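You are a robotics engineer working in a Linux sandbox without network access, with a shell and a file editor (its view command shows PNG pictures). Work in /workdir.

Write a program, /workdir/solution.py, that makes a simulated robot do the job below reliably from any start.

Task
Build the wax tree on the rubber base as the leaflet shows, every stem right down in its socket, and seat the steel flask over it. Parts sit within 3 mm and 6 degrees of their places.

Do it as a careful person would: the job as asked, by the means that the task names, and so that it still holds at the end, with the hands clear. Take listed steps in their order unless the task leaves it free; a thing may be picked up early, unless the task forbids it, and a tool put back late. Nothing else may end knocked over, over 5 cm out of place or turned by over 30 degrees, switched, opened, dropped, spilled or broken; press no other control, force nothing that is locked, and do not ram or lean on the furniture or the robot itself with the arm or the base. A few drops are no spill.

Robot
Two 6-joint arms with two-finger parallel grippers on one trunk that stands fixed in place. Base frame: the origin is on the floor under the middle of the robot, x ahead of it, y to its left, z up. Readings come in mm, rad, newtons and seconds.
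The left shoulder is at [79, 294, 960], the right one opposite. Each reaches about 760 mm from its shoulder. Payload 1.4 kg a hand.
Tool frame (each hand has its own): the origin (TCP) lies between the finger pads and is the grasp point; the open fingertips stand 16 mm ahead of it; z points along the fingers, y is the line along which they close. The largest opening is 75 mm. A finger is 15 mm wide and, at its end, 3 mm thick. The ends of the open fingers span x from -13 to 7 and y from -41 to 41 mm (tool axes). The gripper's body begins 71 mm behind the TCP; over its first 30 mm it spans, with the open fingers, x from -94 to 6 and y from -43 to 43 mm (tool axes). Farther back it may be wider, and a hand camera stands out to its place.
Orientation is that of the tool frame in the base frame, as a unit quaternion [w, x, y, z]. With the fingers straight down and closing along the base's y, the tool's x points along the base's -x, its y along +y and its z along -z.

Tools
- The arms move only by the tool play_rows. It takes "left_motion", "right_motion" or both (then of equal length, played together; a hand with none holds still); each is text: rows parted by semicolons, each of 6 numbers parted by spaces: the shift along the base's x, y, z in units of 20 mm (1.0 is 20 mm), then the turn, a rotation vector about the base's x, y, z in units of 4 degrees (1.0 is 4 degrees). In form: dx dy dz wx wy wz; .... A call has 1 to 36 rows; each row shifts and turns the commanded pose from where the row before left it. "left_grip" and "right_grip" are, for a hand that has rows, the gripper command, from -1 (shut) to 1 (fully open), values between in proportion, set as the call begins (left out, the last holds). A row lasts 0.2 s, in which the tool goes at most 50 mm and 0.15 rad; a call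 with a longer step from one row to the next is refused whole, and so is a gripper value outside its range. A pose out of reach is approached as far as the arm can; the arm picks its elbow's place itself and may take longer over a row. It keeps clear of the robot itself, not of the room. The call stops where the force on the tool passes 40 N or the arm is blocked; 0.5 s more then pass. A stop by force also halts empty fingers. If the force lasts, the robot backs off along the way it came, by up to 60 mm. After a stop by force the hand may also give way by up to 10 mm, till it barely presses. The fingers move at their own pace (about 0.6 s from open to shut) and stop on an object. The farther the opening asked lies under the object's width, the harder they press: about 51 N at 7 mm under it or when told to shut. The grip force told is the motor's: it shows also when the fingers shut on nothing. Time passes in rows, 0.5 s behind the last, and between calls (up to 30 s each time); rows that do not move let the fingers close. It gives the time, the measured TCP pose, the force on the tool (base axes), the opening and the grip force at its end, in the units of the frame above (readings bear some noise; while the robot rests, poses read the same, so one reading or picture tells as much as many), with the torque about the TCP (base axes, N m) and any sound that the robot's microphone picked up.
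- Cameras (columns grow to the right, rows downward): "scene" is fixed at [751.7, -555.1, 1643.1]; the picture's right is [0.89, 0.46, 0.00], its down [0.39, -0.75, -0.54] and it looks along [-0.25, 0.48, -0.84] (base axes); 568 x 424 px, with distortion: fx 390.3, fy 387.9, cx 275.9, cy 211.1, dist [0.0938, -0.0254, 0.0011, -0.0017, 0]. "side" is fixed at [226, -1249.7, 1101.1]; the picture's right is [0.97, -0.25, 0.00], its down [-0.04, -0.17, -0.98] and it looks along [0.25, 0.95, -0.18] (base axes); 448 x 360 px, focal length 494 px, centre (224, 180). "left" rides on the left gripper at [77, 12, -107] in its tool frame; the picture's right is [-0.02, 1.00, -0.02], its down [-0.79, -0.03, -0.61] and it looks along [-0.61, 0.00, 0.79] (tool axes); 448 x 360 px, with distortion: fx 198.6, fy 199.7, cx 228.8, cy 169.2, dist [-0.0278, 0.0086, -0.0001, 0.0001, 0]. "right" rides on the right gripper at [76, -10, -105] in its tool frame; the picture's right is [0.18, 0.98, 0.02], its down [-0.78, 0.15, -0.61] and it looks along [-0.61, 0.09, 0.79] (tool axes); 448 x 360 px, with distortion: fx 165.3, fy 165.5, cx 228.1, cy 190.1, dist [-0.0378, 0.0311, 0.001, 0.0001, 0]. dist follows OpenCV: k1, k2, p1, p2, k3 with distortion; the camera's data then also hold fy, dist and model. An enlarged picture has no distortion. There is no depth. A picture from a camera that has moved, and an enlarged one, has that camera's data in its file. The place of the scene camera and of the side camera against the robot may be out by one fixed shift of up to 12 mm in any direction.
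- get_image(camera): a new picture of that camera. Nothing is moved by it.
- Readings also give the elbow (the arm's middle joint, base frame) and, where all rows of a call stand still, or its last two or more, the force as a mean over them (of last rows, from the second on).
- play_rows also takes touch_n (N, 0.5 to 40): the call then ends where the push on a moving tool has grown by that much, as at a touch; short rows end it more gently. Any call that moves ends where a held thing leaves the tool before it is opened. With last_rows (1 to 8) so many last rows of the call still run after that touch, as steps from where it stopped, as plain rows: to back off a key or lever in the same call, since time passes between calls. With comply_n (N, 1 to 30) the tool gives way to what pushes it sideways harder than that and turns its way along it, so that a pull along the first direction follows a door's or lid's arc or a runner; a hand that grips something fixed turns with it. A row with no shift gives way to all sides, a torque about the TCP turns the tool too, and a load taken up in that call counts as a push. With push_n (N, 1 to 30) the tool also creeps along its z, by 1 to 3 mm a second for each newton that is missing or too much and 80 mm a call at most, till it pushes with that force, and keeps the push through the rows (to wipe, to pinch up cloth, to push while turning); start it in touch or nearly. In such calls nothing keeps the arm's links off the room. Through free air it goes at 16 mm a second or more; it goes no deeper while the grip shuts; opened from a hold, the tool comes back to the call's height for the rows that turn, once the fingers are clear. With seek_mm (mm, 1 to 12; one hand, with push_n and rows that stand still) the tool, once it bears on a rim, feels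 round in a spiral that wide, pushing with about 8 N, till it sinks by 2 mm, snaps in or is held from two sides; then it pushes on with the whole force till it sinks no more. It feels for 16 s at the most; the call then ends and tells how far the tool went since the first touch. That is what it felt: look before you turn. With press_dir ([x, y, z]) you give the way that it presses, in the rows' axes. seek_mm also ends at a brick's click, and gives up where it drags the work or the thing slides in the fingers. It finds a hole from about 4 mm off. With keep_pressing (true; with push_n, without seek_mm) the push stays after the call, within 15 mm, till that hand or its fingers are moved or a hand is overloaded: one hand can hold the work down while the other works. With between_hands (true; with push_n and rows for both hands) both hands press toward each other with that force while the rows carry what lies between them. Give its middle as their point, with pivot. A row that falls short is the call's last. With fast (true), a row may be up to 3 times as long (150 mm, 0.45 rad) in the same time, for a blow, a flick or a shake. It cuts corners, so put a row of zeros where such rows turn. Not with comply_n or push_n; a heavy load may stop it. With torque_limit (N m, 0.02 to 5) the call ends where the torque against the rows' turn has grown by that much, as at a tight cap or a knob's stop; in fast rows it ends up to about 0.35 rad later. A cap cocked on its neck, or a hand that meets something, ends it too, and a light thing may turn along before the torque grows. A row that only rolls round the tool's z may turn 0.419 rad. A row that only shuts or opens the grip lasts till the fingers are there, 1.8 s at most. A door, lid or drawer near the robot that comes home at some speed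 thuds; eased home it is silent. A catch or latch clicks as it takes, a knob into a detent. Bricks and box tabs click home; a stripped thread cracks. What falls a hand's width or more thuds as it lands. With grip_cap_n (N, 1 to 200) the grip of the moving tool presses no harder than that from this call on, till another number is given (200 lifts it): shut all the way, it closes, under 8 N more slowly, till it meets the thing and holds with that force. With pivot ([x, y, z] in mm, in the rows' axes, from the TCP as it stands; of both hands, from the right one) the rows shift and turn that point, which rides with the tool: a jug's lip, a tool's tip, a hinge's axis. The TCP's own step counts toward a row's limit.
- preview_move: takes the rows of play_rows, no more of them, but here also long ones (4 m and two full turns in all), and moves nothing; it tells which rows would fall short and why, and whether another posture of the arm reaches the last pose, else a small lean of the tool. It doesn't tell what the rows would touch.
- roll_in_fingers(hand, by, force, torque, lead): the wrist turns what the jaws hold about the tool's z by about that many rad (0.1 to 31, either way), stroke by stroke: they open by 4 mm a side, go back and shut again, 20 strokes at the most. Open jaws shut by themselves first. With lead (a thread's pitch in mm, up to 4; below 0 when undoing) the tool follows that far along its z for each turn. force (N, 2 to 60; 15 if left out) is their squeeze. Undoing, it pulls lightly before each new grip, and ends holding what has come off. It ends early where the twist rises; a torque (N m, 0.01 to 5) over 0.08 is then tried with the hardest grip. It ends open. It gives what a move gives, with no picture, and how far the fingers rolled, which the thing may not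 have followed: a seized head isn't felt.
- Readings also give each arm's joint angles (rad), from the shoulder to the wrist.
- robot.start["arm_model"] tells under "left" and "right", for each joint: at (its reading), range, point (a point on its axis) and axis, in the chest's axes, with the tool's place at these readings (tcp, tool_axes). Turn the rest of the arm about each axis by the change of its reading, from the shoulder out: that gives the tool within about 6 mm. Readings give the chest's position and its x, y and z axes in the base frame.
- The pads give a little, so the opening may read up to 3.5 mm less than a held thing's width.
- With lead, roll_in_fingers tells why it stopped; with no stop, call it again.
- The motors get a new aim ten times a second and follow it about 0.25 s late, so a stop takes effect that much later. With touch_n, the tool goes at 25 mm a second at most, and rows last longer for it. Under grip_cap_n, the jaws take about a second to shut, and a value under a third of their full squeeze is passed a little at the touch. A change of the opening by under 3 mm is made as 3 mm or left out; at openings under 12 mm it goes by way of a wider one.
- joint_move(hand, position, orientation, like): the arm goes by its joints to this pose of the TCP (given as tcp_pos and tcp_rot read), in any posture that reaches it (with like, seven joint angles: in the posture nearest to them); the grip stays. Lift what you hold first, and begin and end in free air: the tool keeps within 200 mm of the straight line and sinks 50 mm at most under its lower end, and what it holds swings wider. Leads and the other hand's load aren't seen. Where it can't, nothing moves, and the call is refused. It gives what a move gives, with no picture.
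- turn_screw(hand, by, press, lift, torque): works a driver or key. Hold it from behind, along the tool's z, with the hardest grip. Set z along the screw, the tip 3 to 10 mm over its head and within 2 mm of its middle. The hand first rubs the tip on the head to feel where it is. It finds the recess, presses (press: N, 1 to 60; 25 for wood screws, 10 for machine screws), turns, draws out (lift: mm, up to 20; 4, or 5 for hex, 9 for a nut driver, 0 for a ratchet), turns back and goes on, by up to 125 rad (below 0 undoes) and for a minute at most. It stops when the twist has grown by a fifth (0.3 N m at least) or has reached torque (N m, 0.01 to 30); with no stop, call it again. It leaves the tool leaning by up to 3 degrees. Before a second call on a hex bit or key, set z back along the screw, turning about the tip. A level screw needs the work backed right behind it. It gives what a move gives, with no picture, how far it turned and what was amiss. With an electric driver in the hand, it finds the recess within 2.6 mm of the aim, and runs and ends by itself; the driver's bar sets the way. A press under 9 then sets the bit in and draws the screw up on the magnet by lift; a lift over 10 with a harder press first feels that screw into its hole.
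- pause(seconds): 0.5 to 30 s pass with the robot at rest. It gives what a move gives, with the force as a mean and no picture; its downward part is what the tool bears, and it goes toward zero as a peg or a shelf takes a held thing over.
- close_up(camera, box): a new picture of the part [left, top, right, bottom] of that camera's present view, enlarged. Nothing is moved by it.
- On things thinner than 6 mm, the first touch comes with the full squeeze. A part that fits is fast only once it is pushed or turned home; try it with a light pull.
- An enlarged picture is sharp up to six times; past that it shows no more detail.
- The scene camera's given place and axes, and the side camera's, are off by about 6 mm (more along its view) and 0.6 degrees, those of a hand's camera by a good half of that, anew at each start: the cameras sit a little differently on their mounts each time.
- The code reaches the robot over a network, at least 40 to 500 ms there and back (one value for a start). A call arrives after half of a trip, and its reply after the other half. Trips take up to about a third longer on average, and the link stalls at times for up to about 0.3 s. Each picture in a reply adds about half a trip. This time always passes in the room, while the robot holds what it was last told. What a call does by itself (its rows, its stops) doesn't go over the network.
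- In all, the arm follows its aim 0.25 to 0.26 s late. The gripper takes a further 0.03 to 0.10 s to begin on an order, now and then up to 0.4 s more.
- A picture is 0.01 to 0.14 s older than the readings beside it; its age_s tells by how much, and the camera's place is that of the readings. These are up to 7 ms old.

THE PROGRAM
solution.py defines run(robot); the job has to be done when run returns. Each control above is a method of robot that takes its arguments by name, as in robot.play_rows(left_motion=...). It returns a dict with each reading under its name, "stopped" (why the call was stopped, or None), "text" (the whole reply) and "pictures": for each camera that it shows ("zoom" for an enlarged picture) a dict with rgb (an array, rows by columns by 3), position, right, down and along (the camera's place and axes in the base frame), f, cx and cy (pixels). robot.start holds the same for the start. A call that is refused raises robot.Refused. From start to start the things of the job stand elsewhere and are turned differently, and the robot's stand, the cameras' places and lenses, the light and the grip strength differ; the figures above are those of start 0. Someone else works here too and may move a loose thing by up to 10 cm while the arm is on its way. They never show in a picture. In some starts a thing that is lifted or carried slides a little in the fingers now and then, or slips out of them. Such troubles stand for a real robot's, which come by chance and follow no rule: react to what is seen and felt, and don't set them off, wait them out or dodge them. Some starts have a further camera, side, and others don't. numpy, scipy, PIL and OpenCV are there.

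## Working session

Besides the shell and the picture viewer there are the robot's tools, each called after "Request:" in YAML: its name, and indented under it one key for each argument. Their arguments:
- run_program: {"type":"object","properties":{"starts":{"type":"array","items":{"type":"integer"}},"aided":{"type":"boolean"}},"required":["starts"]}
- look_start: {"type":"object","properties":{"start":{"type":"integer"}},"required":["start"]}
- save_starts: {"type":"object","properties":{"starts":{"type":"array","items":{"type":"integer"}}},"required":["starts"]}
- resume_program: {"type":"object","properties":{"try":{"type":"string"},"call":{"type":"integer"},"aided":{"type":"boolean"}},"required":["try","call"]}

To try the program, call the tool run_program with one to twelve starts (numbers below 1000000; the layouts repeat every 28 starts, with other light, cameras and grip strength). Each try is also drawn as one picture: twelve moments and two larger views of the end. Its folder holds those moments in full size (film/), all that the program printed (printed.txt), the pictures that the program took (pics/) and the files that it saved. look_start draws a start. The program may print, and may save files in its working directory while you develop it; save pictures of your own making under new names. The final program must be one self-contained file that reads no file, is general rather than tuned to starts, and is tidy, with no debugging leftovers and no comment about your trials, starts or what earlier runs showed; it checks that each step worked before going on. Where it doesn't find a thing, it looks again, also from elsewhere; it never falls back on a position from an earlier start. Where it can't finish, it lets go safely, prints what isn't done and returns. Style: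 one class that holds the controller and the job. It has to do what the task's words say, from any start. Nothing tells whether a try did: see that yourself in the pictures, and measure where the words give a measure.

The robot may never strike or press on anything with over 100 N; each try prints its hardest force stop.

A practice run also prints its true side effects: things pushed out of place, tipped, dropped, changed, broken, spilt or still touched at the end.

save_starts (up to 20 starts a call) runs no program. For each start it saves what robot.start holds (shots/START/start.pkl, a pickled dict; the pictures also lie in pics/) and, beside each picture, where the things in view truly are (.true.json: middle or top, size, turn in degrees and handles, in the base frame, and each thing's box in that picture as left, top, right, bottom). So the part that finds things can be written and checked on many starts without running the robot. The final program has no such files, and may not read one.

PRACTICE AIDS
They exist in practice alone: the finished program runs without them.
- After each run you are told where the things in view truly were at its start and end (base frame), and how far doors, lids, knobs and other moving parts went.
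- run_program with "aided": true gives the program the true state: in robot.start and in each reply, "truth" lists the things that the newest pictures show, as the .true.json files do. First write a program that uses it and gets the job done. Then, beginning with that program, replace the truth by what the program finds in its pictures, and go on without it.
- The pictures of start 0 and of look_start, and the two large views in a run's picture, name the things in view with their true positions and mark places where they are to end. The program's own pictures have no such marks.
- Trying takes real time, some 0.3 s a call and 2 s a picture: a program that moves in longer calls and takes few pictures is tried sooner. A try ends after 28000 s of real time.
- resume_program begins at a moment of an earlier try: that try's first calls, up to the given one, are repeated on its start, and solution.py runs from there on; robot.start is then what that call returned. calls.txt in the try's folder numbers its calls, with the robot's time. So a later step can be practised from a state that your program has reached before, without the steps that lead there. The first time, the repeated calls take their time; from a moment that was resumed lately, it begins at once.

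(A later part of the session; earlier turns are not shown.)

```bash
cd /workdir; cat src/g_move.py src/i_plan.py
```

```text
    # ------------------------------------------------------------ keeping clear

    def body(self, arm):
        return bulk(arm, arm.q, 0, arm.width)

    def obstacles(self, *but):
        """Points on all that stands on the bench, part by part."""
        return [self.surface(thing) for thing in self.known(*but, *[arm.load for arm in self.arms])]

    def headroom(self, points, wary=False):
        """Height of points over the bench and the holders; if wary, over all that might stand there."""
        tops = self.clutter[cells(points)]
        return points[..., 2] - self.bench.T[2, 3] - np.where(wary | (tops < LEVELS[2]), tops, RACK_HEIGHT)

    def clearance(self, body, obstacles, rival=None):
        """For each posture of an arm: its distance from what is known, and how deep it dips into what is not."""
        hand = hand_studs(body)
        room = np.minimum((self.headroom(hand) + GRAZE).min(1), (self.headroom(body.balls) - body.radii).min(1) - 3)
        room = np.minimum(room, trunk_distance(body))
        if rival:
            room = np.minimum(room, arms_distance(body, rival))
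            obstacles = obstacles + list(hand_studs(rival))
        for points in obstacles:
            middle = points.mean(0)
            near = hand_distance(body, [middle])[:, 0] < np.linalg.norm(points - middle, axis=1).max() + np.where(room > 0, 30, -np.inf)
            room[near] = np.minimum(room[near], hand_distance(body, points, near).min(1))
        if obstacles:
            room = np.minimum(room, arm_distance(body, np.vstack(obstacles)) - 5)
        dip = np.maximum(-self.headroom(hand[:, GRAZE == 0], True).min(1), (body.radii - self.headroom(body.balls, True)).max(1))
        return room, np.maximum(dip, 0)

    def route(self, arm, q, rival=None):
        """A clear path to a posture, or None."""
        obstacles, best = self.obstacles(), (np.inf, None)
        nearest = KDTree(np.vstack(obstacles + (list(hand_studs(rival)) if rival else []) + [np.zeros(3)]))
        for height, drawn_in in itertools.product((0, 70, 120, 180, 250, 330), (0, 90, 250)):
            if drawn_in and best[0] < 25:
                continue
            ends = [arm.goal, q]
            path = eased_path(arm, [ends[0], *[raised(arm, end, self.bench.T[2, 3] + height, drawn_in) for end in ends], ends[1]], TRAVEL_PACE)
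            body = bulk(arm, path, arm.width, arm.width)
            room, dip = self.clearance(body, obstacles, rival)
            low = apply(body.T @ arm.load.T, arm.load.kind.studs) if arm.load else apply(body.T, [16 * Z])
            if arm.load:
                room = np.minimum(room, np.minimum(nearest.query(low, distance_upper_bound=40)[0] - 4, self.headroom(low)).min(1))
            dip = np.maximum(dip, -self.headroom(low, True).min(1))
            cost = 0.1 * len(path) + np.sum(np.maximum(1 - room / 28, 0) ** 2) * 8 + dip.sum() / 40
            if room[-1] < -1.5 and not height + drawn_in: log("  END", room[-1].round(1), self.clearance(body, [])[0][-1].round(1), self.clearance(body, obstacles)[0][-1].round(1), rival and arms_distance(body, rival)[-1].round(1))  # DEV
            if room.min() > min(8, room[0] - 1.5, max(room[-1], 0) - 1.5) and cost < best[0]:
                best = cost, path
        return best[1]

    # ------------------------------------------------------------ moving

    def play(self, arm, aims, **options):
        """Sends postures as rows. The robot rounds each row, so the sum of what was sent is kept."""
        rows = []
        for T in tool_at(arm, np.array(aims)):
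            distance, angle = gap(arm.sent, T)
            for left in range(int(max(distance / 48, angle / 0.145)) + 1, 0, -1):
                step, spin = np.round((T[:3, 3] - arm.sent[:3, 3]) / left, 1), np.round(rotvec(T @ inverse(arm.sent)) / left, 3)
                arm.sent = pose((turn(spin) @ arm.sent)[:3, :3], arm.sent[:3, 3] + step)
                rows.append(" ".join(f"{value:.6f}" for value in np.r_[step / 20, spin / (4 * DEG)]))
        for first in range(0, len(rows), 36):
            reply = self.robot.play_rows(**{f"{arm.name}_motion": ";".join(rows[first:first + 36])}, **options)
            self.take_readings(reply)
            self.reply = reply  # DEV
            reason = reply["stopped"] or next((value for key, value in reply.items() if "out of reach" in key), None)
            if reason:
                self.start_afresh(arm, reply)
                raise RuntimeError(f"the {arm.name} arm was stopped: {reason}")

    def start_afresh(self, arm, reply):
        """After a stop it is unknown how far the command had got, so it is set to where the arm is."""
        arm.sent = tool_pose(reply, arm.name)
        with contextlib.suppress(self.robot.Refused):
            self.take_readings(self.robot.joint_move(hand=arm.name, position=reply[f"{arm.name}_tcp_pos"], orientation=reply[f"{arm.name}_tcp_rot"],
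                                                     like=reply[f"{arm.name}_joint angles"]))
        self.relax(arm)

    def relax(self, arm):
        """Makes the place where an arm has come to rest its goal, so that it presses on nothing."""
        arm.goal, arm.trim, arm.lead = arm.q, arm.read - arm.q, np.zeros(6)

    def follow(self, arm, postures, **options):
        """Moves through postures, one a row, leading each joint by as much as its friction holds it back."""
        if overreach(arm, np.array(postures)) > max(0.07, overreach(arm, arm.goal) + 0.03):
            raise RuntimeError(f"the {arm.name} arm does not reach that far")
        aims = []
        for q in postures:
            arm.lead, arm.goal = np.clip(arm.lead + 4 * (q - arm.goal), -arm.friction, arm.friction), q
            aims.append(np.clip(q + arm.lead + arm.trim, arm.ends[0] + 0.015, arm.ends[1] - 0.015))
        self.play(arm, aims + aims[-1:], **options)

    def slide(self, arm, T, pace=4.0):
        self.follow(arm, straight_path(arm, tool_at(arm, arm.goal), T, pace))

    def wiggle(self, arm, about, radius, twist):
        """Spirals the tool out and in again round the z of a frame, twisting to and fro about it."""
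        T, share = tool_at(arm, arm.goal), np.linspace(0, 1, 30)
        waves = np.sin(np.pi * share) ** 0.5 * np.array([np.cos(8 * np.pi * share), np.sin(8 * np.pi * share), np.sin(6 * np.pi * share)])
        self.follow(arm, [joints(arm, nudge(about, np.r_[radius * x, radius * y, 0, 0, 0, twist * z]) @ inverse(about) @ T) for x, y, z in waves.T])

    def set_opening(self, arm, width):
        self.follow(arm, [arm.goal], **{f"{arm.name}_grip": float(np.clip(width / 37.5 - 1, -1, 1))})

    def measure_friction(self, arm):
        """Comes to one posture from both sides: half the difference is what each joint's friction holds back."""
        centre, stops = arm.goal, []
        for side in (1, -1, 1, -1):
            self.follow(arm, [centre + side * share * np.array([0.05, -0.05, 0.06, -0.06, -0.06, 0.06]) for share in (0.5, 1, 1, *np.linspace(1, 0, 8))])
            stops.append(side * arm.read)
        arm.friction = np.abs(np.mean(stops, axis=0))

    def take_post(self, arm, focus, across, distance=190, rival=None, groups=(), scenery=()):
        """Moves a hand, clear of the other arm, to where its camera has a good view of a point.

        Each group of points should show among the scenery, best when seen along across: a direction, or the axes of a plane.
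        """
        q, eye = np.vstack([arm.goal, arm.lookouts.q]), np.concatenate([[self.world(arm.camera)], arm.lookouts.eye])
        seen = apply(inverse(eye), focus + 30 * np.vstack([np.eye(3), -np.eye(3)]))
        own = [prop(shape, pose()) for shape in (fingers(arm.width), fingers(0), PALM_SHAPE)] + [prop(thing.kind.shape, thing.T) for thing in self.carried_by(arm)]
        own = np.vstack([apply(inverse(arm.mount) @ item.T, item.shape.points)[item.shape.faces] for item in own])
        sees = in_view(arm.camera.lens, seen, 0.03).all(1)
        sees[sees] = (first_hits(own, seen[sees].reshape(-1, 3)).reshape(-1, 6) == 0).all(1)
        sight = eye[:, :3, 3] - focus
        cost = np.abs(np.linalg.norm(sight, axis=1) - distance) / 130 + 12 * ~sees + 0.5 * np.abs(q - arm.goal) @ [1, 1, 0.6, 0.3, 0.3, 0.2]
        cost += 4 * (1 - np.linalg.norm(unit(sight) @ np.atleast_2d(across).T, axis=1))
        cost = self.vary(cost)
        cost[0] -= 1
        shortlist = np.r_[np.argsort(cost)[:250], np.argsort(cost)[250::40]]
        room, dip = self.clearance(bulk(arm, q[shortlist], 0, 75), self.obstacles(), rival or self.body(arm.other))
        shortlist, cost = shortlist[room > 25], (cost[shortlist] + dip / 5 + 30 / np.maximum(room, 1))[room > 25]
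        for points in groups:
            cost += 5 * (1 - visible_share(points, eye[shortlist, :3, 3], scenery))
        for index in shortlist[np.argsort(cost)[:6]]:
            if index == 0:
                return
            path = self.route(arm, q[index], self.body(arm.other))
            if path is not None:
                arm.trim = -arm.errors[0]
                return self.follow(arm, path)
        raise RuntimeError(f"the {arm.name} arm finds no way to make room")

    # ------------------------------------------------------------ choosing grips and places

    def vary(self, costs):
        """Costs, upset the more the more steps have just failed, so that the next try differs."""
        return costs + min(self.failures, 4) * (2 * self.random.random() + self.random.random(np.shape(costs)))

    def grip_costs(self, arm, tools, widths, cost, lift, opening, obstacles, held=False, wary=False):
        """Adds what it costs to have the tool at each pose, to come or go with open fingers and to lift.

        A grip that is held already may do with smaller margins. A wary hand keeps out of
        room that has not been seen to be free, unless looking again and again has not helped.
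        """
        stages = joints(arm, np.array([tools, tools @ shift(-STANDOFF * Z), shift(lift) @ tools]))
        spare, deepest = leeway(arm, stages).min(0), 5 + 15 * max(self.failures - 1, 0) if wary else np.inf
        cost = cost + np.where(spare > 0.02 - 0.06 * held, 0.25 / np.maximum(spare, 0.02), np.inf)
        for q, weight in zip(stages, (10, 5, 3)):
            live = np.isfinite(cost)
            if live.any():
                spans = [np.broadcast_to(span, live.shape)[live] for span in (widths, widths + opening)]
                room, dip = self.clearance(bulk(arm, q[live], *spans), obstacles)
                cost[live] += np.where((room > 1 - 1.5 * held) & (dip < deepest), weight / np.clip(room, 1, 25), np.inf) + np.sqrt(dip)
        return cost

    def has_room(self, arm, thing, grip):
        q = joints(arm, self.world(thing) @ grip.T)
        return leeway(arm, q) > -0.05 and self.clearance(bulk(arm, q, grip.width, grip.width + grip.opening), self.obstacles(thing))[0][0] > -0.5

    def lift_for(self, thing):
        return 30 * Z if thing.parent is self.bench else (thing.seat.clear + 20) * self.world(thing)[:3, 2]

    def taking_costs(self, arm, thing, T, lift=30 * Z):
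        kind = thing.kind
        return self.grip_costs(arm, T @ kind.twins[:, None] @ kind.grips.T, kind.grips.width, own_costs(kind), lift, kind.grips.opening,
                               self.obstacles(thing), wary=True)

    def fitting_costs(self, arm, seat, tree=(), held=False):
        """What each twin of each grip, or of the grip that is held, costs at a seat. The hand's camera has to see a ring's stem."""
        kind, T = seat.kind, self.world(seat.parent) @ seat.T
        grips = Record(T=inverse(arm.load.T)[None], width=arm.width, rough=arm.grip.rough) if held else kind.grips
        tools, ousted = T @ kind.twins[:, None] @ grips.T, [thing for thing in self.things if thing.seat is seat or thing.kind is kind is BASE]
        obstacles = self.obstacles(*ousted) + [apply(item.T, studs(item.shape, 5)) for item in tree]
        if seat.parent is self.bench:
            return self.grip_costs(arm, tools, grips.width, 0, 25 * Z, OPEN_TO_LEAVE, obstacles, held)
        cost = self.grip_costs(arm, tools, grips.width, np.where(grips.rough, np.inf, 0), (seat.clear + 22) * T[:3, 2], OPEN_TO_LEAVE, obstacles, held)
        live = np.isfinite(cost)
        if kind in TIERS and live.any():
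            marks = apply(T, kind.tip + seat.depth * Z + np.array([(0, y, z) for y in (-4, 4) for z in (2, 9)]))
            tree = tree or [item for item in self.scenery() if item.owner and item.owner.seat and item.owner not in ousted]
            cost[live] += 10 * (1 - visible_share(marks, (tools[live] @ arm.mount)[:, :3, 3], tree))
        return cost

    def ways_to_fit(self, thing, T, lift, fitting):
        """For each seat, given its fitting costs: the cheapest way to get a part there from T, as (cost, arm, grip)."""
        kind, ways = thing.kind, [[] for _ in fitting]
        for arm in self.arms:
            taking = self.vary(self.taking_costs(arm, thing, T, lift))
            best = taking.min(0)
            passed = [k for k in np.argsort(best + 5 * ~kind.grips.rough)[[0, 1, 2, 4, 7, 11, 16]] if kind in TIERS and best[k] < np.inf]
            passing = [passing_table(arm, kind, k) for k in passed]
            for costs, found in zip(fitting, ways):
                onward = np.minimum(costs[arm], RELAY_COST)
                onward[passed] = np.minimum(onward[passed], [PASSING_COST + (table + costs[arm.other]).min() for table in passing])
                found.append(((taking + onward).min(), arm, cheapest(kind, kind.grips, taking + onward)))
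        return [min(found, key=lambda way: way[0]) for found in ways]

    def seat_costs(self, seat):
        return {arm: self.fitting_costs(arm, seat).min(0) for arm in self.arms}

    def meeting(self, giver, onward):
        """The cheapest way to pass on what a hand holds: (cost, the giver's posture, the taker's grip)."""
        taker, thing = giver.other, giver.load
        costs = self.vary(passing_costs(giver, thing.kind, thing.T, giver.width, min(giver.grip.opening, OPEN_TO_LEAVE)) + onward)
        offers = np.tile(np.eye(4), (20000, 1, 1))
        offers[:, :3, :3] = Rotation.random(len(offers), self.random).as_matrix()
        offers[:, :3, 3] = self.random.uniform([280, -150, 80], [520, 150, 320], (len(offers), 3)) + self.bench.T[:3, 3]
        giving = joints(giver, np.array([offers, offers @ shift(-STANDOFF * Z)]))
        live = leeway(giver, giving).min(0) > 0.25
        offers, giving, obstacles, best = offers[live], giving[:, live], self.obstacles(), (np.inf, None, None)
        for _ in range(min(6, np.isfinite(costs).sum())):
            cost, grip = costs.min(), cheapest(thing.kind, thing.kind.grips, costs)
            costs.flat[costs.argmin()] = np.inf
            taking = joints(taker, np.array([offers @ thing.T @ grip.T @ shift(-back * Z) for back in (0, STANDOFF)]))
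            spare = np.minimum(leeway(taker, taking), leeway(giver, giving)).min(0)
            effort = 0.3 / np.maximum(spare, 0.01) + 0.08 * np.abs(giving[0] - giver.goal).sum(1)
            for n in np.argsort(effort)[:min(25, (spare > 0.1).sum())]:
                bodies = bulk(giver, giving[:, n], 0, giver.width), bulk(taker, taking[:, n], 0, 30)
                rooms, dips = np.hstack([self.clearance(body, obstacles) for body in bodies])
                least = min(rooms.min() - 15, arms_distance(*bodies).min())
                total = PASSING_COST + cost + effort[n] + 15 / np.clip(least, 1e-3, 30) + dips.max() / 25
                if least > 3 and total < best[0]:
                    best = total, giving[0, n], grip
                    self.note = round(cost, 1), round(least), offers[n, :3, 3].round()  # DEV
        return best

    def room_for(self, thing):
        """For each cell of the bench, how far it is from all but a part and the bare top."""
        free = (self.bare > 1).astype(np.uint8)
        for points in self.obstacles(thing):
            free[cells(points)] = 0
        return CELL * cv2.distanceTransform(free, cv2.DIST_L2, 5)

    def way_to_draw(self, thing):
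        """The cheapest way to draw a lying ring nearer and into the open: (cost, arm, hook, pull)."""
        kind, T, room, obstacles, best = thing.kind, self.world(thing), self.room_for(thing), self.obstacles(thing), (np.inf,)
        tools = T @ kind.twins[:, None] @ kind.hooks.T
        for arm, angle in itertools.product(self.arms, range(0, 360, 15)):
            pulls, costs = apply(turn(angle * DEG * Z), np.outer(range(0, 76, 15), X)), 0
            rooms = np.minimum(room[cells(T[:3, 3] + pulls)], 60)
            bother = 0.4 * np.maximum(np.linalg.norm((T[:3, 3] + pulls - arm.foot)[:, :2], axis=1) - EASY_REACH, 0) - 0.3 * rooms
            for k in range(1, len(pulls)):
                if rooms[k] < min(rooms[0] - 3, 20) or bother[k:].min() >= bother[0]:
                    break
                costs = np.maximum(costs, self.grip_costs(arm, tools, 0, kind.hooks.cost, pulls[k], 0, obstacles, wary=True))
                if k > 1 and bother[k] < bother[0]:
                    total = self.vary(2 * costs + bother[k])
                    best = min(best, (total.min(), arm, cheapest(kind, kind.hooks, total), pulls[k]), key=lambda way: way[0])
        return best

    def free_spots(self, thing, count):
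        """Places on the bare bench with room for a part, well apart, the handiest for both arms first."""
        room = self.room_for(thing) - min(thing.kind.shape.radius, 57)
        cost = np.where(room > 8, np.linalg.norm(BENCH_GRID - HANDY_PLACE, axis=-1) - 2 * np.minimum(room, 45), np.inf)
        spots = []
        while len(spots) < count and cost.min() < np.inf:
            spots.append(BENCH_GRID.reshape(-1, 3)[cost.argmin()])
            cost[np.linalg.norm(BENCH_GRID - spots[-1], axis=-1) < 40] = np.inf
        return spots

    def bench_seat(self, kind, spot, yaw):
        return make_seat(kind, self.bench, shift(spot) @ turn(yaw * Z) @ kind.rests[0].T, 0)

    def relay(self, arm, seat):
        """Sets a part down where it can be taken anew with a grip that suits its seat."""
        thing, fitting, best = arm.load, [self.seat_costs(seat)], (np.inf,)
        for spot, yaw in itertools.product(self.free_spots(thing, 5), range(0, 360 if thing.kind in TIERS else 90, 30)):
            place = self.bench_seat(thing.kind, spot, yaw * DEG)
            costs = self.fitting_costs(arm, place, held=True)
            if costs.min() < np.inf:
                cost = costs.min() + self.ways_to_fit(thing, self.bench.T @ place.T, 30 * Z, fitting)[0][0]
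                best = min(best, (cost, place, thing.kind.twins[costs.argmin()]), key=lambda way: way[0])
        if best[0] < np.inf:
            self.set_down(arm, *best[1:])
        else:
            self.put_aside(arm)

    def site_cost(self, site):
        """How hard it would be to build the tree on a base at a site."""
        base = Record(parent=self.bench, T=site.T)
        sprue = sprue_seat(base)
        hubs = [hub_seat(sprue, tier) for tier in range(len(TIERS))]
        tree = [prop(seat.kind.shape, self.world(seat)) for seat in (site, sprue, hubs[0])]
        self.base.found = False
        costs = [min(40, *[(self.fitting_costs(arm, seat, tree[:parts]) + own_costs(seat.kind)).min() for arm in self.arms])
                 for seat, parts in [(flask_seat(base), 1), (hubs[0], 2)] + [(seat, 3) for seat in ring_seats(hubs[0], TIERS[0])]]
        self.base.found = True
        self.note = costs  # DEV
        return sum(costs)
```

```bash
cd /workdir; cat src/h_hand.py
```

```text
    # ------------------------------------------------------------ taking and letting go

    def travel(self, arm, q):
        path = self.route(arm, q, self.body(arm.other))
        if path is None:
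            raise RuntimeError(f"no clear way for the {arm.name} arm")
        arm.free_trim = arm.trim
        self.follow(arm, path)

    def arrive(self, arm, poses, focus, watched, across):
        """Takes a hand to the first of the poses that it will work in, and posts the other hand to watch.

        watched lists parts and where they will be.
        """
        postures = joints(arm, np.array(poses))
        path = self.route(arm, postures[0])
        if path is None:
            raise RuntimeError(f"no clear way for the {arm.name} arm")
        scenery = self.scenery_round(focus) + self.arm_scenery(arm, postures[-1], 2.5) + [prop(thing.kind.shape, T) for thing, T in watched if thing is arm.load]
        groups = [nearest_few(apply(T, thing.kind.studs), focus) for thing, T in watched]
        self.take_post(arm.other, focus, across, 190, bulk(arm, np.vstack([path[::3], postures]), 0, arm.width), groups, scenery)
        self.travel(arm, postures[0])

    def observe(self, arm, thing, marks=()):
        """Looks at a part with both hands' cameras, and at the parts that mark its seat.

        One of those has to show, and so has the part, unless it goes out of sight on its way into the seat.
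        """
        seen, proof = np.zeros(len(marks) + 1, bool), 0
        for camera in (arm.camera, arm.other.camera):
            thing.proof = 0
            seen |= self.look(camera, [*marks, thing])
            proof += thing.proof
        entering = marks and arm.load and self.misfit(thing, thing.bound_for).height < thing.bound_for.depth
        hidden = entering and not seen[-1] and all(self.shown(watcher.camera, thing) < 0.5 for watcher in self.arms)
        lacking = [thing] * (proof < 0 or not (seen[-1] or hidden)) + list(marks[-1:]) * (not seen[:-1].any())
        if lacking:
            self.doubted += lacking
            raise RuntimeError(f"the {lacking[0].kind.name} is not where it was")

    def make_up(self, arm, share):
        """Aims from now on so as to make up for a share of what the joints have missed."""
        arm.trim = np.clip(arm.trim + share * (arm.goal - arm.q), -arm.errors[0] - 0.13, -arm.errors[0] + 0.13)

    def come_again(self, arm, T, run_up):
        """Backs off and comes to T anew, so that the joints stop as they did the last time."""
        q = joints(arm, T)
        self.follow(arm, [*straight_path(arm, tool_at(arm, arm.goal), tool_at(arm, q + run_up), 4), *np.linspace(q + run_up, q, 8)])
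        self.note_arrival(arm, q + run_up)  # DEV

    def back_out(self, arm):
        """Leaves a tight place by the way that was noted for it."""
        way, arm.way_out = arm.way_out, None
        if way is not None:
            self.slide(arm, shift(way) @ tool_at(arm, arm.goal), 3 + np.linalg.norm(way) / 40)

    def dock(self, arm, thing, grip):
        """Brings open fingers round a part. Gives how far they are off the grip, between the pads.

        For a rough grip they are lined up over the part and then lowered.
        """
        def off_by(height):
            self.unsettle(thing, 0.5)
            self.observe(arm, thing)
            miss = difference(shift(height * Z) @ self.world(thing) @ grip.T @ shift(10 * Z), arm.T @ shift(10 * Z))
            log(f"  dock [{self.robot.n}]", height, miss[:3].round(1), (miss[3:] / DEG).round(), "F", arm.force.round())  # DEV
            return miss

        tolerance = np.r_[np.array([1.3, 1.8, 1.3]) * max(thing.kind.catch, 1 if grip.width else 1.6), np.full(3, 0.1 if grip.rough else 0.06)]
        if np.any(np.abs(off_by(0) + STANDOFF * np.eye(6)[2]) > [20, 20, 20, 0.3, 0.3, 0.3]) or not self.has_room(arm, thing, grip):
            raise RuntimeError(f"the {thing.kind.name} lies otherwise than it seemed")
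        hover, back = (9, Z) if grip.rough else (0, -arm.T[:3, 2])
        run_up, unloaded = run_up_for(arm, self.world(thing) @ grip.T, 12 * back), arm.force
        arm.way_out = STANDOFF * back
        self.make_up(arm, 1)
        trim = arm.trim
        for attempt in range(10):
            self.come_again(arm, shift(hover * Z) @ self.world(thing) @ grip.T, run_up)
            miss, push = off_by(hover), (arm.force - unloaded) @ back
            if np.all(np.abs(miss) < tolerance * (1 + 0.12 * attempt + (push > 6))):
                if hover:
                    self.slide(arm, shift(-(hover + grip.press + arm.T[2, :3] @ miss[:3]) * Z) @ tool_at(arm, arm.goal), 2)
                    miss = off_by(0)
                if not hover or np.all(np.abs(miss) < tolerance * [2, 1.6, 2 + grip.press, 2, 2, 2]):
                    return miss
                if arm.T[2, :3] @ miss[:3] > 7:
                    break
            elif push > 8 or np.linalg.norm(arm.motion[:3, :6] @ (arm.trim - trim)) > 18:
                break
            else:
                self.make_up(arm, 0.7)
        raise RuntimeError(f"the {arm.name} hand does not get round the {thing.kind.name}")

    def grasp(self, arm, thing, grip):
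        """Shuts a hand that stands off a part on it."""
        miss, arm.grip = self.dock(arm, thing, grip), grip
        self.follow(arm, 4 * [arm.goal], **{f"{arm.name}_grip": -1.0, "grip_cap_n": thing.kind.squeeze})
        log("  closed", arm.width, self.reply[f"{arm.name}_gripper_force"])  # DEV
        if not 0.35 * grip.width < arm.width < grip.width + (1.5 if thing.kind is SPRUE else 7):
            self.doubted.append(thing)
            self.release(arm)
            raise RuntimeError(f"the {arm.name} hand did not get hold of the {thing.kind.name}")
        self.assume(thing, arm, inverse(nudge(grip.T @ shift(10 * Z), miss * [1, 0, 1, 0, 1, 0]) @ shift(-10 * Z)), spread(0.3, grip.rough * np.array([4, 10, 4])))
        arm.load, thing.seat, thing.seated, thing.handled = thing, None, False, True
        self.unsettle(thing, 3)

    def approach(self, arm, thing, grip, lift):
        """Brings a hand to where it stands off a part, and the other hand to watch."""
        T = self.world(thing) @ grip.T
        log("PICK" if grip.width else "DRAW", thing.kind.name, self.middle(thing).round(), arm.name, round(grip.width, 1), inverse(grip.T)[:3, 2:].T.ravel().round(1), "pitch", round(np.arcsin(min(-T[2, 2], 1)) / DEG), *[lift.round()] * (not grip.width))  # DEV
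        self.set_opening(arm, grip.width + grip.opening)
        sight = T[:3, :3] @ unit(arm.mount[:3, 3])
        self.arrive(arm, [T @ shift(-STANDOFF * Z), shift(lift) @ T, T], apply(T, 10 * Z), [(thing, self.world(thing))], skew(sight))
        if thing.parent is self.bench and thing.kind not in (BASE, FLASK):
            self.check_turn(thing)

    def draw(self, thing, arm, hook, pull):
        """Draws a lying ring over the bench with the fingertips, and looks where it has got to."""
        self.approach(arm, thing, hook, pull)
        self.dock(arm, thing, hook)
        self.slide(arm, shift(pull) @ tool_at(arm, arm.goal), 3)
        log("  drawn", (arm.T[:3, 3] - tool_at(arm, arm.goal)[:3, 3]).round(1), arm.force.round())  # DEV
        self.back_out(arm)
        self.lose(thing)
        self.search(thing.kind)

    def pick(self, arm, thing, grip):
        lift = self.lift_for(thing)
        self.approach(arm, thing, grip, lift)
        self.grasp(arm, thing, grip)
        arm.way_out = lift
        self.back_out(arm)
        self.observe(arm, thing)
        self.make_up(arm, 0.8)
        log("  in hand", (difference(grip.T, inverse(thing.T)) * [1, 1, 1, 57, 57, 57]).round(1))  # DEV

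    def hand_over(self, giver, offer, grip):
        taker, thing = giver.other, giver.load
        log("PASS", *self.note, grip.width, inverse(grip.T)[:3, 2:].T.ravel().round(1))  # DEV
        self.set_opening(taker, grip.width + grip.opening)
        self.arrive(giver, [tool_at(giver, offer)], apply(tool_at(giver, offer), 10 * Z), [], Z)
        self.observe(giver, thing)
        self.travel(taker, joints(taker, self.world(thing) @ grip.T @ shift(-STANDOFF * Z)))
        self.grasp(taker, thing, grip)
        taker.way_out = None
        self.release(giver)
        self.observe(taker, thing)
        log("  in hand", (difference(grip.T, inverse(thing.T)) * [1, 1, 1, 57, 57, 57]).round(1))  # DEV

    def release(self, arm):
        """Opens a hand and draws it back."""
        self.relax(arm)
        self.follow(arm, [arm.goal])
        arm.load, arm.way_out = None, -STANDOFF * arm.T[:3, 2]
        self.set_opening(arm, arm.width + min(arm.grip.opening, OPEN_TO_LEAVE))
        self.back_out(arm)

    def set_down(self, arm, seat, twin):
        """Lays what a hand holds on the bench."""
        thing, T = arm.load, self.bench.T @ seat.T @ twin
        log("SET", thing.kind.name, T[:3, 3], arm.name)  # DEV
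        self.arrive(arm, [shift(height * Z) @ T @ inverse(thing.T) for height in (25, 0)], T[:3, 3], [(thing, T)], Z)
        self.observe(arm, thing)
        for camera in (arm.camera, arm.other.camera):
            self.get_bearings(camera, 2)
        self.make_up(arm, 1)
        arm.way_out = 30 * Z
        self.slide(arm, shift(-3 * Z) @ T @ inverse(thing.T), 2.5)
        self.assume(thing, self.bench, seat.T, thing.kind.rests[0].doubt / 9)
        thing.rest, thing.seat, thing.seated = thing.kind.rests[0], seat, thing is self.base
        self.release(arm)
        self.observe(arm, thing)

    def put_aside(self, arm):
        """Lets what a hand holds go just over a free place of the bench, however it may come to lie."""
        thing, body = arm.load, self.body(arm)
        low = min(self.surface(thing)[:, 2].min(), hand_studs(body)[..., 2].min() - 3) - self.bench.T[2, 3]
        middle = self.middle(thing) * [1, 1, 0]
        poses = np.array([shift(spot + (2 - low) * Z) @ turn(yaw * Z) @ shift(-middle) @ arm.T
                          for spot in self.free_spots(thing, 8) for yaw in np.arange(0, 360, 15) * DEG])
        costs = self.grip_costs(arm, poses, arm.width, 0, 25 * Z, OPEN_TO_LEAVE, self.obstacles())
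        log("ASIDE", thing.kind.name, costs.min())  # DEV
        if costs.min() == np.inf:
            self.travel(arm, arm.home)
            raise RuntimeError(f"no place to put the {thing.kind.name}")
        T = poses[self.vary(costs).argmin()]
        self.arrive(arm, [shift(25 * Z) @ T, T], T[:3, 3], [], Z)
        self.slide(arm, T, 3)
        self.lose(thing)
        self.release(arm)

    # ------------------------------------------------------------ fitting

    def misfit(self, thing, seat):
        """How far a part's tip is beside and above its place in a seat, and by how much the part leans and is twisted."""
        tip = shift(thing.kind.tip)
        miss = min((difference(self.world(seat.parent) @ seat.T @ twin @ tip, self.world(thing) @ tip) for twin in thing.kind.twins),
                   key=lambda miss: abs(miss[5]))
        return Record(aside=np.hypot(*miss[:2]), height=miss[2], lean=np.hypot(*miss[3:5]), twist=abs(miss[5]),
                      all=miss,  # DEV
                      )

    def sits_well(self, thing, grace=0):
        """Whether a part is right down in its seat and not twisted by more than a few degrees."""
        miss = self.misfit(thing, thing.seat)
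        return miss.aside < 2.8 and miss.height < 2.5 and (thing.kind is FLASK or miss.twist < (3 + max(self.failures, grace)) * DEG)

    def check_fit(self, arm, thing, seat, touched):
        hubs = [hub for hub in self.things if hub.kind is HUB and hub.seated]
        self.unsettle(thing, touched)
        self.unsettle(seat.parent, touched)
        self.observe(arm, thing, (hubs or [self.base]) * (thing.kind is HUB) + [seat.parent])
        self.note_fit(arm, thing, seat)  # DEV
        return self.misfit(thing, seat)

    def insert(self, arm, seat, twin):
        """Brings what a hand holds over a seat and down into it. Lets go only once it is seen to be in."""
        thing, kind = arm.load, arm.load.kind
        log("INSERT", kind.name, arm.name, (self.world(seat.parent) @ seat.T)[:3, 2])  # DEV

        def tool(height):
            return self.world(seat.parent) @ seat.T @ twin @ shift(height * Z) @ inverse(thing.T)

        mouth = tool(seat.depth) @ thing.T
        focus, axis = apply(mouth, kind.tip), mouth[:3, 2]
        across = unit(np.cross(axis, (tool(seat.depth) @ arm.mount)[:3, 3] - focus))
        self.arrive(arm, [tool(seat.clear + 22), tool(0), tool(seat.depth)], focus, [(thing, mouth), (seat.parent, self.world(seat.parent))], across)
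        self.check_fit(arm, thing, seat, 0.5)
        self.make_up(arm, 1)
        height, run_up = seat.clear + 2, run_up_for(arm, tool(seat.depth), 12 * axis)
        for attempt in range(18):
            arm.way_out = (seat.clear + 22 - height) * axis
            self.come_again(arm, tool(height), run_up)
            miss = self.check_fit(arm, thing, seat, 0.2)
            if height > seat.depth + 2 and miss.aside < 4:
                height = max(height - 28, seat.depth + 2)
            elif miss.aside < kind.catch * (0.8 + 0.03 * attempt) and miss.lean < 3 * DEG:
                if self.push_home(arm, seat, tool):
                    break
                continue
            self.make_up(arm, 0.6)
        else:
            seat.parent.checked = False
            raise RuntimeError(f"the {kind.name} does not go in")
        self.attach(thing, seat.parent)
        thing.seat, thing.checked = seat, False
        self.release(arm)
        self.check_fit(arm, thing, seat, 2)
        thing.seated = self.sits_well(thing)
        if not thing.seated:
            raise RuntimeError(f"the {kind.name} sits badly")

    def push_home(self, arm, seat, tool):
        """Pushes a part that hovers over its seat down, circling where it catches. Draws it out again if that fails or the seat gives way."""
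        thing, place = arm.load, self.world(seat)
        axis, miss, stuck, stalls = place[:3, 2], self.misfit(thing, seat), False, 0
        aim = seat.depth - 5.5
        T = shift((aim - miss.height) * axis) @ tool_at(arm, arm.goal)
        while stalls < 3 and max(miss.aside, gap(place, self.world(seat))[0] - 1) < 1.5 + thing.kind.catch:
            arm.way_out = (seat.clear + 22 - aim) * axis
            self.slide(arm, T, 1.8 if aim > seat.depth - 12 else 3)
            if stuck:
                self.wiggle(arm, self.world(thing), 1.5 + 0.7 * stalls, (1 if thing.kind in TIERS else 4 + 1.5 * stalls) * DEG)
            before, miss = miss, self.check_fit(arm, thing, seat, 1 + stuck)
            if aim < 0 and miss.height < 1.5 + 0.4 * stalls:
                return True
            stuck = miss.height > max(aim + 2.5, 1.5)
            stalls += stuck and miss.height > before.height - 1.5
            aim = max(miss.height - (5 + stalls if stuck or miss.height > seat.depth - 4.5 else 20), -2 - stalls)
            T = tool(aim)
        self.slide(arm, shift((seat.depth + 5 - aim) * axis) @ T, 3)
        return False
```

```bash
cd /workdir; cat src/j_job.py; cat dev/debug.py; cat dev/x6.py dev/x7.py
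```

```text
    # ------------------------------------------------------------ finding the parts

    def go_home(self, arm):
        if np.any(arm.goal != arm.home):
            if self.route(arm, arm.home, self.body(arm.other)) is None:
                self.arrive(arm, [tool_at(arm, arm.home)], self.bench.T[:3, 3] + HANDY_PLACE, [], Z)
            self.travel(arm, arm.home)

    def tour(self, thorough):
        """Searches the bench with the hands' cameras from several places; unless thorough, only till all parts are found."""
        for (aside, slant), (arm, side) in itertools.product(((300, 0.3), (50, 0.8)), zip(self.arms, (1, -1))):
            if not arm.load and (thorough or len(self.known()) < len(self.things)):
                ahead = np.mean([HANDY_PLACE] + [self.middle(thing) for thing in self.known()], axis=0)[0]
                with contextlib.suppress(RuntimeError):
                    self.take_post(arm, self.bench.T[:3, 3] + [ahead, side * aside, 0], unit(np.array([-0.25, side * slant, 1])), 330)
                    self.scan(arm.camera)
                    self.go_home(arm)

    def survey(self):
        """Gets to know the arms, the parts and the free room on the bench."""
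        self.scan(self.fixed_cameras[0])
        for arm in self.arms:
            if not arm.friction.any():
                self.look_at_fingers(arm.camera, arm)
                self.scan(arm.camera)
                self.set_opening(arm, 20)
                self.look_at_fingers(arm.camera, arm)
                self.measure_friction(arm)
        self.scan(self.fixed_cameras[0])
        self.tour(True)
        self.surveyed = True
        log("missing", [thing.kind.name for thing in self.things if not thing.found], "unsure", [thing.kind.name for thing in self.known() if not thing.sure])  # DEV

    def search(self, kind):
        """Looks for a missing part from where the hands are, then with all cameras and from other places."""
        log("SEARCH", kind.name)  # DEV
        for arm in self.arms:
            if self.missing(kind):
                self.scan(arm.camera)
        for arm in self.arms * bool(self.missing(kind)):
            with contextlib.suppress(RuntimeError):
                self.go_home(arm)
        for camera in self.fixed_cameras + [arm.camera for arm in self.arms]:
            if self.missing(kind):
                self.scan(camera)
        if self.missing(kind):
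            self.tour(False)
        for thing in self.missing(kind):
            thing.handled, self.mistakes = True, []

    def arms_for(self, thing):
        """The arms in the order in which they suit a close look at a part."""
        return sorted(self.arms, key=lambda arm: (bool(arm.load), np.linalg.norm(arm.foot - self.middle(thing))))

    def inspect(self, thing):
        """Takes a close look at a part and at the room round it."""
        arm = self.arms_for(thing)[0]
        self.go_home(arm.other)
        self.take_post(arm, self.middle(thing), unit(Z + self.random.normal(0, 0.4, 3)), 230)
        thing.checked = True
        log("INSPECT", thing.kind.name)  # DEV
        if not self.look(arm.camera, [thing])[0]:
            self.lose(thing)
        self.scan(arm.camera)

    def find_base(self):
        """Finds where the base is and how it is turned."""
        if not self.base.found:
            self.search(BASE)
        for arm in self.arms_for(self.base) * self.base.found:
            tree = self.carried_by(self.base)
            self.go_home(arm.other)
            self.take_post(arm, self.middle(self.base), unit(Z - 0.6 * X * bool(tree)), 230 if tree else 190)
            if tree:
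                self.check_turn(self.base)
            if self.look(arm.camera, [self.base] + tree)[0] if tree else self.read_hole(arm.camera):
                self.base.checked = True
                return
        self.lose(self.base)
        raise RuntimeError("the base is not to be seen")

    def check_tree(self, things):
        """Looks at parts of the tree from several sides, and notes whether they still sit well.

        One that does not show where nothing hides it is missing.
        """
        sightings, misses = np.zeros((2, len(things)))
        self.unsettle(self.base, 2)
        for arm in [arm for arm in self.arms * 4 if not arm.load][:4]:
            due = list(itertools.compress(things, sightings < 2))
            if due:
                focus = np.mean([self.middle(thing) for thing in due], axis=0)
                self.take_post(arm, focus, unit(Z + self.random.normal(0, 0.5, 3)), 170, None,
                               [nearest_few(self.surface(thing), self.middle(thing) + 30 * Z) for thing in due], self.scenery_round(focus))
                seen = self.look(arm.camera, [*{thing.parent: 0 for thing in things}, *things])[-len(things):]
                sightings += seen
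                misses += ~seen & [self.shown(arm.camera, thing) > 0.6 for thing in things]
        for thing, seen, missed in zip(things, sightings, misses):
            thing.checked = True
            log("  tree", thing.kind.name, seen, missed, (self.misfit(thing, thing.seat).all * [1, 1, 1, 57, 57, 57]).round(1))  # DEV
            if seen:
                thing.seated = self.sits_well(thing, 2 * thing.seated) or bool(self.carried_by(thing))
            elif (missed > 1 or not thing.seated) and not self.carried_by(thing):
                self.lose(thing)

    # ------------------------------------------------------------ the job

    def occupant(self, seat):
        return next((thing for thing in self.things if thing.seat is seat and thing.seated), None)

    def steps(self):
        """The leaflet's steps, each as the seats that it fills."""
        yield [sprue_seat(self.base)]
        sprue = self.occupant(sprue_seat(self.base))
        for tier, kind in enumerate(TIERS):
            yield [hub_seat(sprue, tier)]
            yield ring_seats(self.occupant(hub_seat(sprue, tier)), kind)
        yield [flask_seat(self.base)]

    def open_seats(self):
        """What is left of the first step that is not done."""
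        return next(filter(None, ([seat for seat in seats if not self.occupant(seat)] for seats in self.steps())), [])

    def choose_site(self):
        """A place for the base where the hands get at all sides of the tree, or None if they do where it is."""
        sites = [self.bench_seat(BASE, spot, yaw * DEG) for spot in self.free_spots(self.base, 6) for yaw in range(0, 90, 15)]
        costs = [self.site_cost(make_seat(BASE, self.bench, self.base.T, 0)) - 5] + [self.site_cost(site) for site in sites]
        log("site", self.base.T[:2, 3].round(), round(costs[0] + 5), round(min(costs[1:], default=0)))  # DEV
        return ([None] + sites)[np.argmin(costs)]

    def fetch(self, seats):
        """Picks up a part for one of some seats, the hardest seat first."""
        kind = seats[0].kind
        things = [thing for thing in self.known() if thing.kind is kind and not thing.seated]
        things = [thing for thing in things if thing.seat in seats] or things
        if not things:
            self.search(kind)
            raise RuntimeError(f"a {kind.name} was missing")
        fitting = [self.seat_costs(seat) for seat in seats]
        ways = [self.ways_to_fit(thing, self.world(thing), self.lift_for(thing), fitting) for thing in things]
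        costs = np.minimum([[way[0] for way in row] for row in ways], 1000)
        log("costs", costs.min(1).round(), costs.min(0).round())  # DEV
        i, j = min(zip(*linear_sum_assignment(costs)), key=lambda pair: costs[pair] - 2 * min(50, *map(np.min, fitting[pair[1]].values())))
        thing, (cost, arm, grip) = things[i], ways[i][j]
        if cost < np.inf:
            thing.bound_for = seats[j]
            self.pick(arm, thing, grip)
        elif not thing.checked:
            self.inspect(thing)
        elif kind.hooks and abs(self.world(thing)[2, 1]) > 0.9 and (way := self.way_to_draw(thing))[0] < np.inf:
            self.draw(thing, *way[1:])
        else:
            self.inspect(thing)
            raise RuntimeError(f"no hand can take the {kind.name}")

    def deliver(self, arm):
        """Takes what a hand holds a step nearer to its seat: into it, into the other hand or to a better place."""
        kind, seat = arm.load.kind, arm.load.bound_for
        onward = self.seat_costs(seat)[arm.other]
        direct = self.vary(self.fitting_costs(arm, seat, held=True))
        passing = self.meeting(arm, onward) if kind in TIERS and direct.min() > PASSING_COST + onward.min() + 4 else (np.inf,)
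        log("  direct", direct.min().round(1), "passing", round(passing[0], 1))  # DEV
        if min(direct.min(), passing[0]) > RELAY_COST + 10:
            self.relay(arm, seat)
        elif passing[0] < direct.min():
            self.hand_over(arm, *passing[1:])
        elif seat.parent is self.bench:
            self.set_down(arm, seat, kind.twins[direct.argmin()])
        else:
            self.insert(arm, seat, kind.twins[direct.argmin()])

    def recover(self):
        """After a step has failed: gets the hands clear, and finds out what has become of the parts in question."""
        known = self.known()
        for arm in self.arms:
            if arm.way_out is not None:
                arm.trim = arm.free_trim
                self.back_out(arm)
        for arm in self.arms:
            if arm.load and not self.find_in_hand(arm):
                if arm.width < 0.35 * arm.grip.width:
                    self.lose(arm.load)
                else:
                    self.put_aside(arm)
        while self.doubted:
            thing = self.doubted[-1]
            if thing.found and thing.parent is self.bench:
                self.lose(thing)
            elif thing.found and thing.parent in self.things:
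                self.find_base()
                self.check_tree([thing])
            self.doubted.pop()
        for kind in {thing.kind for thing in known if not thing.found}:
            self.search(kind)

    def next_step(self):
        carrier, seats = next((arm for arm in self.arms if arm.load), None), self.open_seats()
        unchecked = [thing for thing in self.things if thing.kind in TIERS and thing.seated and not thing.checked]
        if not self.surveyed:
            self.survey()
        elif not self.base.checked:
            self.find_base()
        elif carrier and (carrier.load is self.base or carrier.load.bound_for in seats):
            self.deliver(carrier)
        elif carrier:
            self.put_aside(carrier)
        elif unchecked and seats[0].kind not in TIERS:
            self.find_base()
            self.check_tree(unchecked)
        elif self.base.seated or self.carried_by(self.base) or not (site := self.choose_site()):
            self.fetch(seats)
        else:
            self.fetch([site])

    def build(self):
        """Works through the leaflet till it is done, or till step after step has brought nothing."""
        most = idle = 0
        while self.open_seats() and idle < 30:
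            self.checkpoint()  # DEV
            try:
                if self.troubled:
                    self.recover()
                self.troubled = False
                self.next_step()
            except (RuntimeError, self.robot.Refused) as trouble:
                log(f"TROUBLE [{self.robot.n}]", trouble)  # DEV
                self.troubled, self.failures = str(trouble), self.failures + 1
            done = sum(thing.seated for thing in self.things)
            idle, self.failures = (0, 0) if done > most else (idle + 1, self.failures)
            most = max(most, done)

    def finish(self):
        """Puts down what is still held, takes the hands clear and tells how far the job got."""
        for arm in self.arms * 3:
            with contextlib.suppress(RuntimeError, self.robot.Refused):
                self.back_out(arm)
                if arm.load:
                    self.put_aside(arm)
                self.go_home(arm)
        left = [thing.kind.name for thing in self.things[1:] if not thing.seated]
        print(f"Not done ({self.troubled or 'no headway'}). Not in place: {', '.join(left)}." if left else "The tree is built and the flask is seated.")


def run(robot):
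    builder = WaxTreeBuilder(robot)
    try:
        builder.build()
    finally:
        builder.finish()

# ================= DEV harness
import pickle, time, traceback, os
np.set_printoptions(precision=2, suppress=True, linewidth=220)
SAVE = False
MAXFAIL = 4
import io, zlib, base64
def shared():
    S = {}
    for k in set(PARTS):
        S[k.name] = k
        for i, r in enumerate(k.rests+k.falls): S[k.name, i] = r
    return S
def seat_table(things):
    return [sprue_seat(things[0]), flask_seat(things[0])]+[hub_seat(things[2], i) for i in range(3)]+[x for h in things[3:6] for k in TIERS for x in ring_seats(h, k)]
def dump_state(b):
    ids = {id(v): k for k, v in shared().items()}; ids.update({id(a.lookouts): 'none' for a in b.arms}); ids[id(Record)] = 'Record'; f = io.BytesIO()
    class P(pickle.Pickler):
        def persistent_id(_, o): return ids.get(id(o))
    P(f).dump(({k: v for k, v in vars(b).items() if k not in ('robot', 'film', 'meas', 'arr', 'cases', 'last_fit', 'pending')}, seat_table(b.things))); return zlib.compress(f.getvalue())
def load_state(b, data):
    S = shared() | {'none': None, 'Record': Record}; L = [a.lookouts for a in b.arms]
    class U(pickle.Unpickler):
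        def persistent_load(_, k): return S[k]
    V, old = U(io.BytesIO(zlib.decompress(data))).load(); fresh = b.frames; vars(b).update(V); new = dict(zip(old, seat_table(b.things)))
    for f, g in zip(b.frames, fresh):
        for k, v in vars(g).items(): vars(f).setdefault(k, v)
    for t in b.things:
        if not hasattr(t, 'witness'): t.witness, t.sure = np.zeros(3), t.found
    b.surveyed = V.get('surveyed', True)
    for a, l in zip(b.arms, L): a.lookouts = l; vars(a).setdefault('free_trim', a.trim)
    for t in b.things:
        for k in ('seat', 'bound_for'):
            if getattr(t, k, None) in new: setattr(t, k, new[getattr(t, k)])
LOG = open('log.txt', 'w')
def log(*a): print(*a, file=LOG, flush=True)
def draw(view, fits, k=1):
    im = cv2.resize((255*(view.rgb[..., ::-1]/255)**.75).astype(np.uint8), None, fx=k, fy=k, interpolation=cv2.INTER_CUBIC)
    for f in fits:
        if f is None: continue
        for p, g, o in zip(pixels(view, apply(f.T, f.edge.local)), f.good, f.edge.outline):
            cv2.circle(im, tuple(np.round((p+.5)*k-.5).astype(int).tolist()), 0 if g else 1, ((0, 255, 255) if o else (255, 255, 0)) if g else (255, 0, 255), -1)
    return im
class Tap:
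    def __init__(s, robot): s.r = robot; s.start = globals().get('START', robot.start); s.Refused = robot.Refused; s.n = 0; s.tape = []; s.wait = 0
    def __getattr__(s, name):
        def call(**k):
            s.n += 1; t = time.time()
            try: r = getattr(s.r, name)(**k)
            except s.Refused as e:
                s.tape.append((name, k, str(e))); log(f'[{s.n}] refused', name, e); raise
            finally: s.wait += time.time()-t
            s.tape.append((name, k, {a: ({c: {x: y for x, y in p.items() if x != 'rgb'} for c, p in b.items()} if a == 'pictures' else b) for a, b in r.items() if a != 'text'}))
            if r.get('stopped') or 'out of reach' in r['text'] or 'sound' in r['text'] or 'heard' in r['text']: log(f'[{s.n}] !!', [l for l in r['text'].split('\n') if not l.startswith(('left_', 'right_', 'chest', 'clock'))])
            return r
        return call
class Dbg(WaxTreeBuilder):
    def __init__(s, robot):
        s.film = {}; s.meas = []; s.arr = []; s.cases = []; super().__init__(robot)
    def checkpoint(s):
        os.makedirs('ck', exist_ok=True); open(f'ck/{s.robot.n}.pkl', 'wb').write(dump_state(s)); log(f'  ck [{s.robot.n}]')
        if s.failures > MAXFAIL: raise KeyError('gave up')
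    def note_fit(s, arm, thing, seat):
        m = s.misfit(thing, seat).all; log(f'  fit [{s.robot.n}]', m[:3].round(1), (m[3:]/DEG).round(1), 'F', np.round(s.reply[arm.name+'_ft_force']), 'lag', difference(tool_at(arm, arm.goal), arm.T)[:3].round(1))
    def note_arrival(s, arm, start): s.pending = (arm, start)
    def observe(s, arm, *things):
        r = super().observe(arm, *things)
        if getattr(s, 'pending', None):
            a, st = s.pending; s.pending = None; s.arr.append(dict(n=s.robot.n, arm=a.name, start=st, goal=a.goal, trim=a.trim, lead=a.lead, read=a.read, q=a.q, err=a.errors.copy(), J=a.motion[:, :6]))
        return r
    def keep(s, view, tag):
        view.fits = getattr(view, 'fits', [])+[s.last_fit]; view.tags = getattr(view, 'tags', [])+[tag]
        s.film[view.n] = (view.camera.name+' '+' '.join(view.tags), cv2.imencode('.jpg', draw(view, view.fits), [1, 88])[1].tobytes())
    def photograph(s, *a, **k):
        v = super().photograph(*a, **k); v.n = s.robot.n; return v
    def track(s, view, thing):
        s.quiet = True; s.tries = 0
        if SAVE:
            g, J = s.relation(thing, view.camera); m = s.middle(thing); eye = s.world(view.camera)
            s.cases.append((view.n, view.camera.name, thing.kind.name, g, J@s.doubt@J.T, eye, m, [(i.shape.points, i.shape.faces, i.T, i.colour, i.middle, i.radius) for i in s.scenery(view.camera) if i.owner is not thing and occluders([i], eye, m, thing.kind.shape.radius+5)]))
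        ok = super().track(view, thing); s.quiet = False; s.report(view, thing, thing.kind, ok); return ok
    def measure(s, view, frame, kind, *a, **k):
        ok = super().measure(view, frame, kind, *a, **k)
        if getattr(s, 'quiet', 0): s.tries += 1
        else: s.tries = 1; s.report(view, frame, kind, ok)
        return ok
    def report(s, view, frame, kind, ok):
        f = s.last_fit; name = getattr(kind, 'name', 'fingers')[:6]
        if ok: s.meas.append((view.n, view.camera.name, name, f.T, f.info, {a.name: a.read for a in s.arms}, frame.parent is s.bench, s.world(frame), getattr(frame, 'name', '')))
        t = f'{name} '+(f'q{f.quality:.2f} n{f.support} s{f.stem.sum()}/{len(f.stem)} m{f.twist@np.linalg.solve(s.last_doubt, f.twist):.0f}' if f else '-')+('*'*(s.tries-1) if ok else ' NO')
        log(f'      [{view.n}] {view.camera.name} {t}', np.r_[f.twist[:3], f.twist[3:]/DEG].round(1) if f else ''); s.keep(view, t)
    def identify(s, view, kind, places):
        ok = super().identify(view, kind, places); f = s.last_fit
        log(f'    [{view.n}] identify', view.camera.name, kind.name, places[0].round(), f and round(f.quality, 2), ok)
        if not hasattr(view, 'fits'): s.keep(view, f'?{kind.name[:6]} {f and round(f.quality, 2)}')
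        return ok
def run(robot):
    tap = Tap(robot); t0 = time.time(); b = Dbg(tap)
    try: main(b)
    except Exception: log(traceback.format_exc()); print(traceback.format_exc().strip().split('\n')[-1])
    finally:
        if 'truth' in robot.start:
            for c in ('left', 'right', 'scene'): tap.get_image(camera=c)
        print('seated', sum(t.seated for t in b.things[1:]), f'calls {tap.n} time {time.time()-t0:.0f} wait {tap.wait:.0f}')
        pickle.dump(b.film, open('film.pkl', 'wb')); pickle.dump(b.cases, open('cases.pkl', 'wb')); pickle.dump(b.arr, open('arr.pkl', 'wb')); pickle.dump(b.meas, open('meas.pkl', 'wb')); pickle.dump((tap.start, tap.tape), open('tape.pkl', 'wb'))
def main(b):
    try: b.build()
    finally: b.finish()
def main(b):
    b.survey(); b.checkpoint()
    for n in range(3):
        far = [t for t in b.known() if t.kind is SIGNET and min(b.taking_costs(a, t, b.world(t)).min() for a in b.arms) == np.inf]
        ways = [(b.way_to_draw(t), t) for t in far]; log('far', [(b.middle(t).round(), round(w[0], 1)) for w, t in ways])
        for w, t in ways:
            if w[0] < np.inf:
                try: b.draw(t, *w[1:])
                except RuntimeError as e: log('TROUBLE', e); b.failures += 1; b.recover()
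                break
        else: break
    log('signets', [b.middle(t).round() for t in b.known() if t.kind is SIGNET])
    f = b.things[1]; b.failures = 0
    if min(np.linalg.norm((a.foot-b.middle(f))[:2]) for a in b.arms) > 640:
        for n in range(5):
            try:
                if f.seated: break
                if b.troubled: b.recover()
                b.troubled = False
                b.deliver(f.parent) if f.parent in b.arms else b.fetch([flask_seat(b.base)])
            except RuntimeError as e: log('TROUBLE', e); b.failures += 1; b.troubled = True
```

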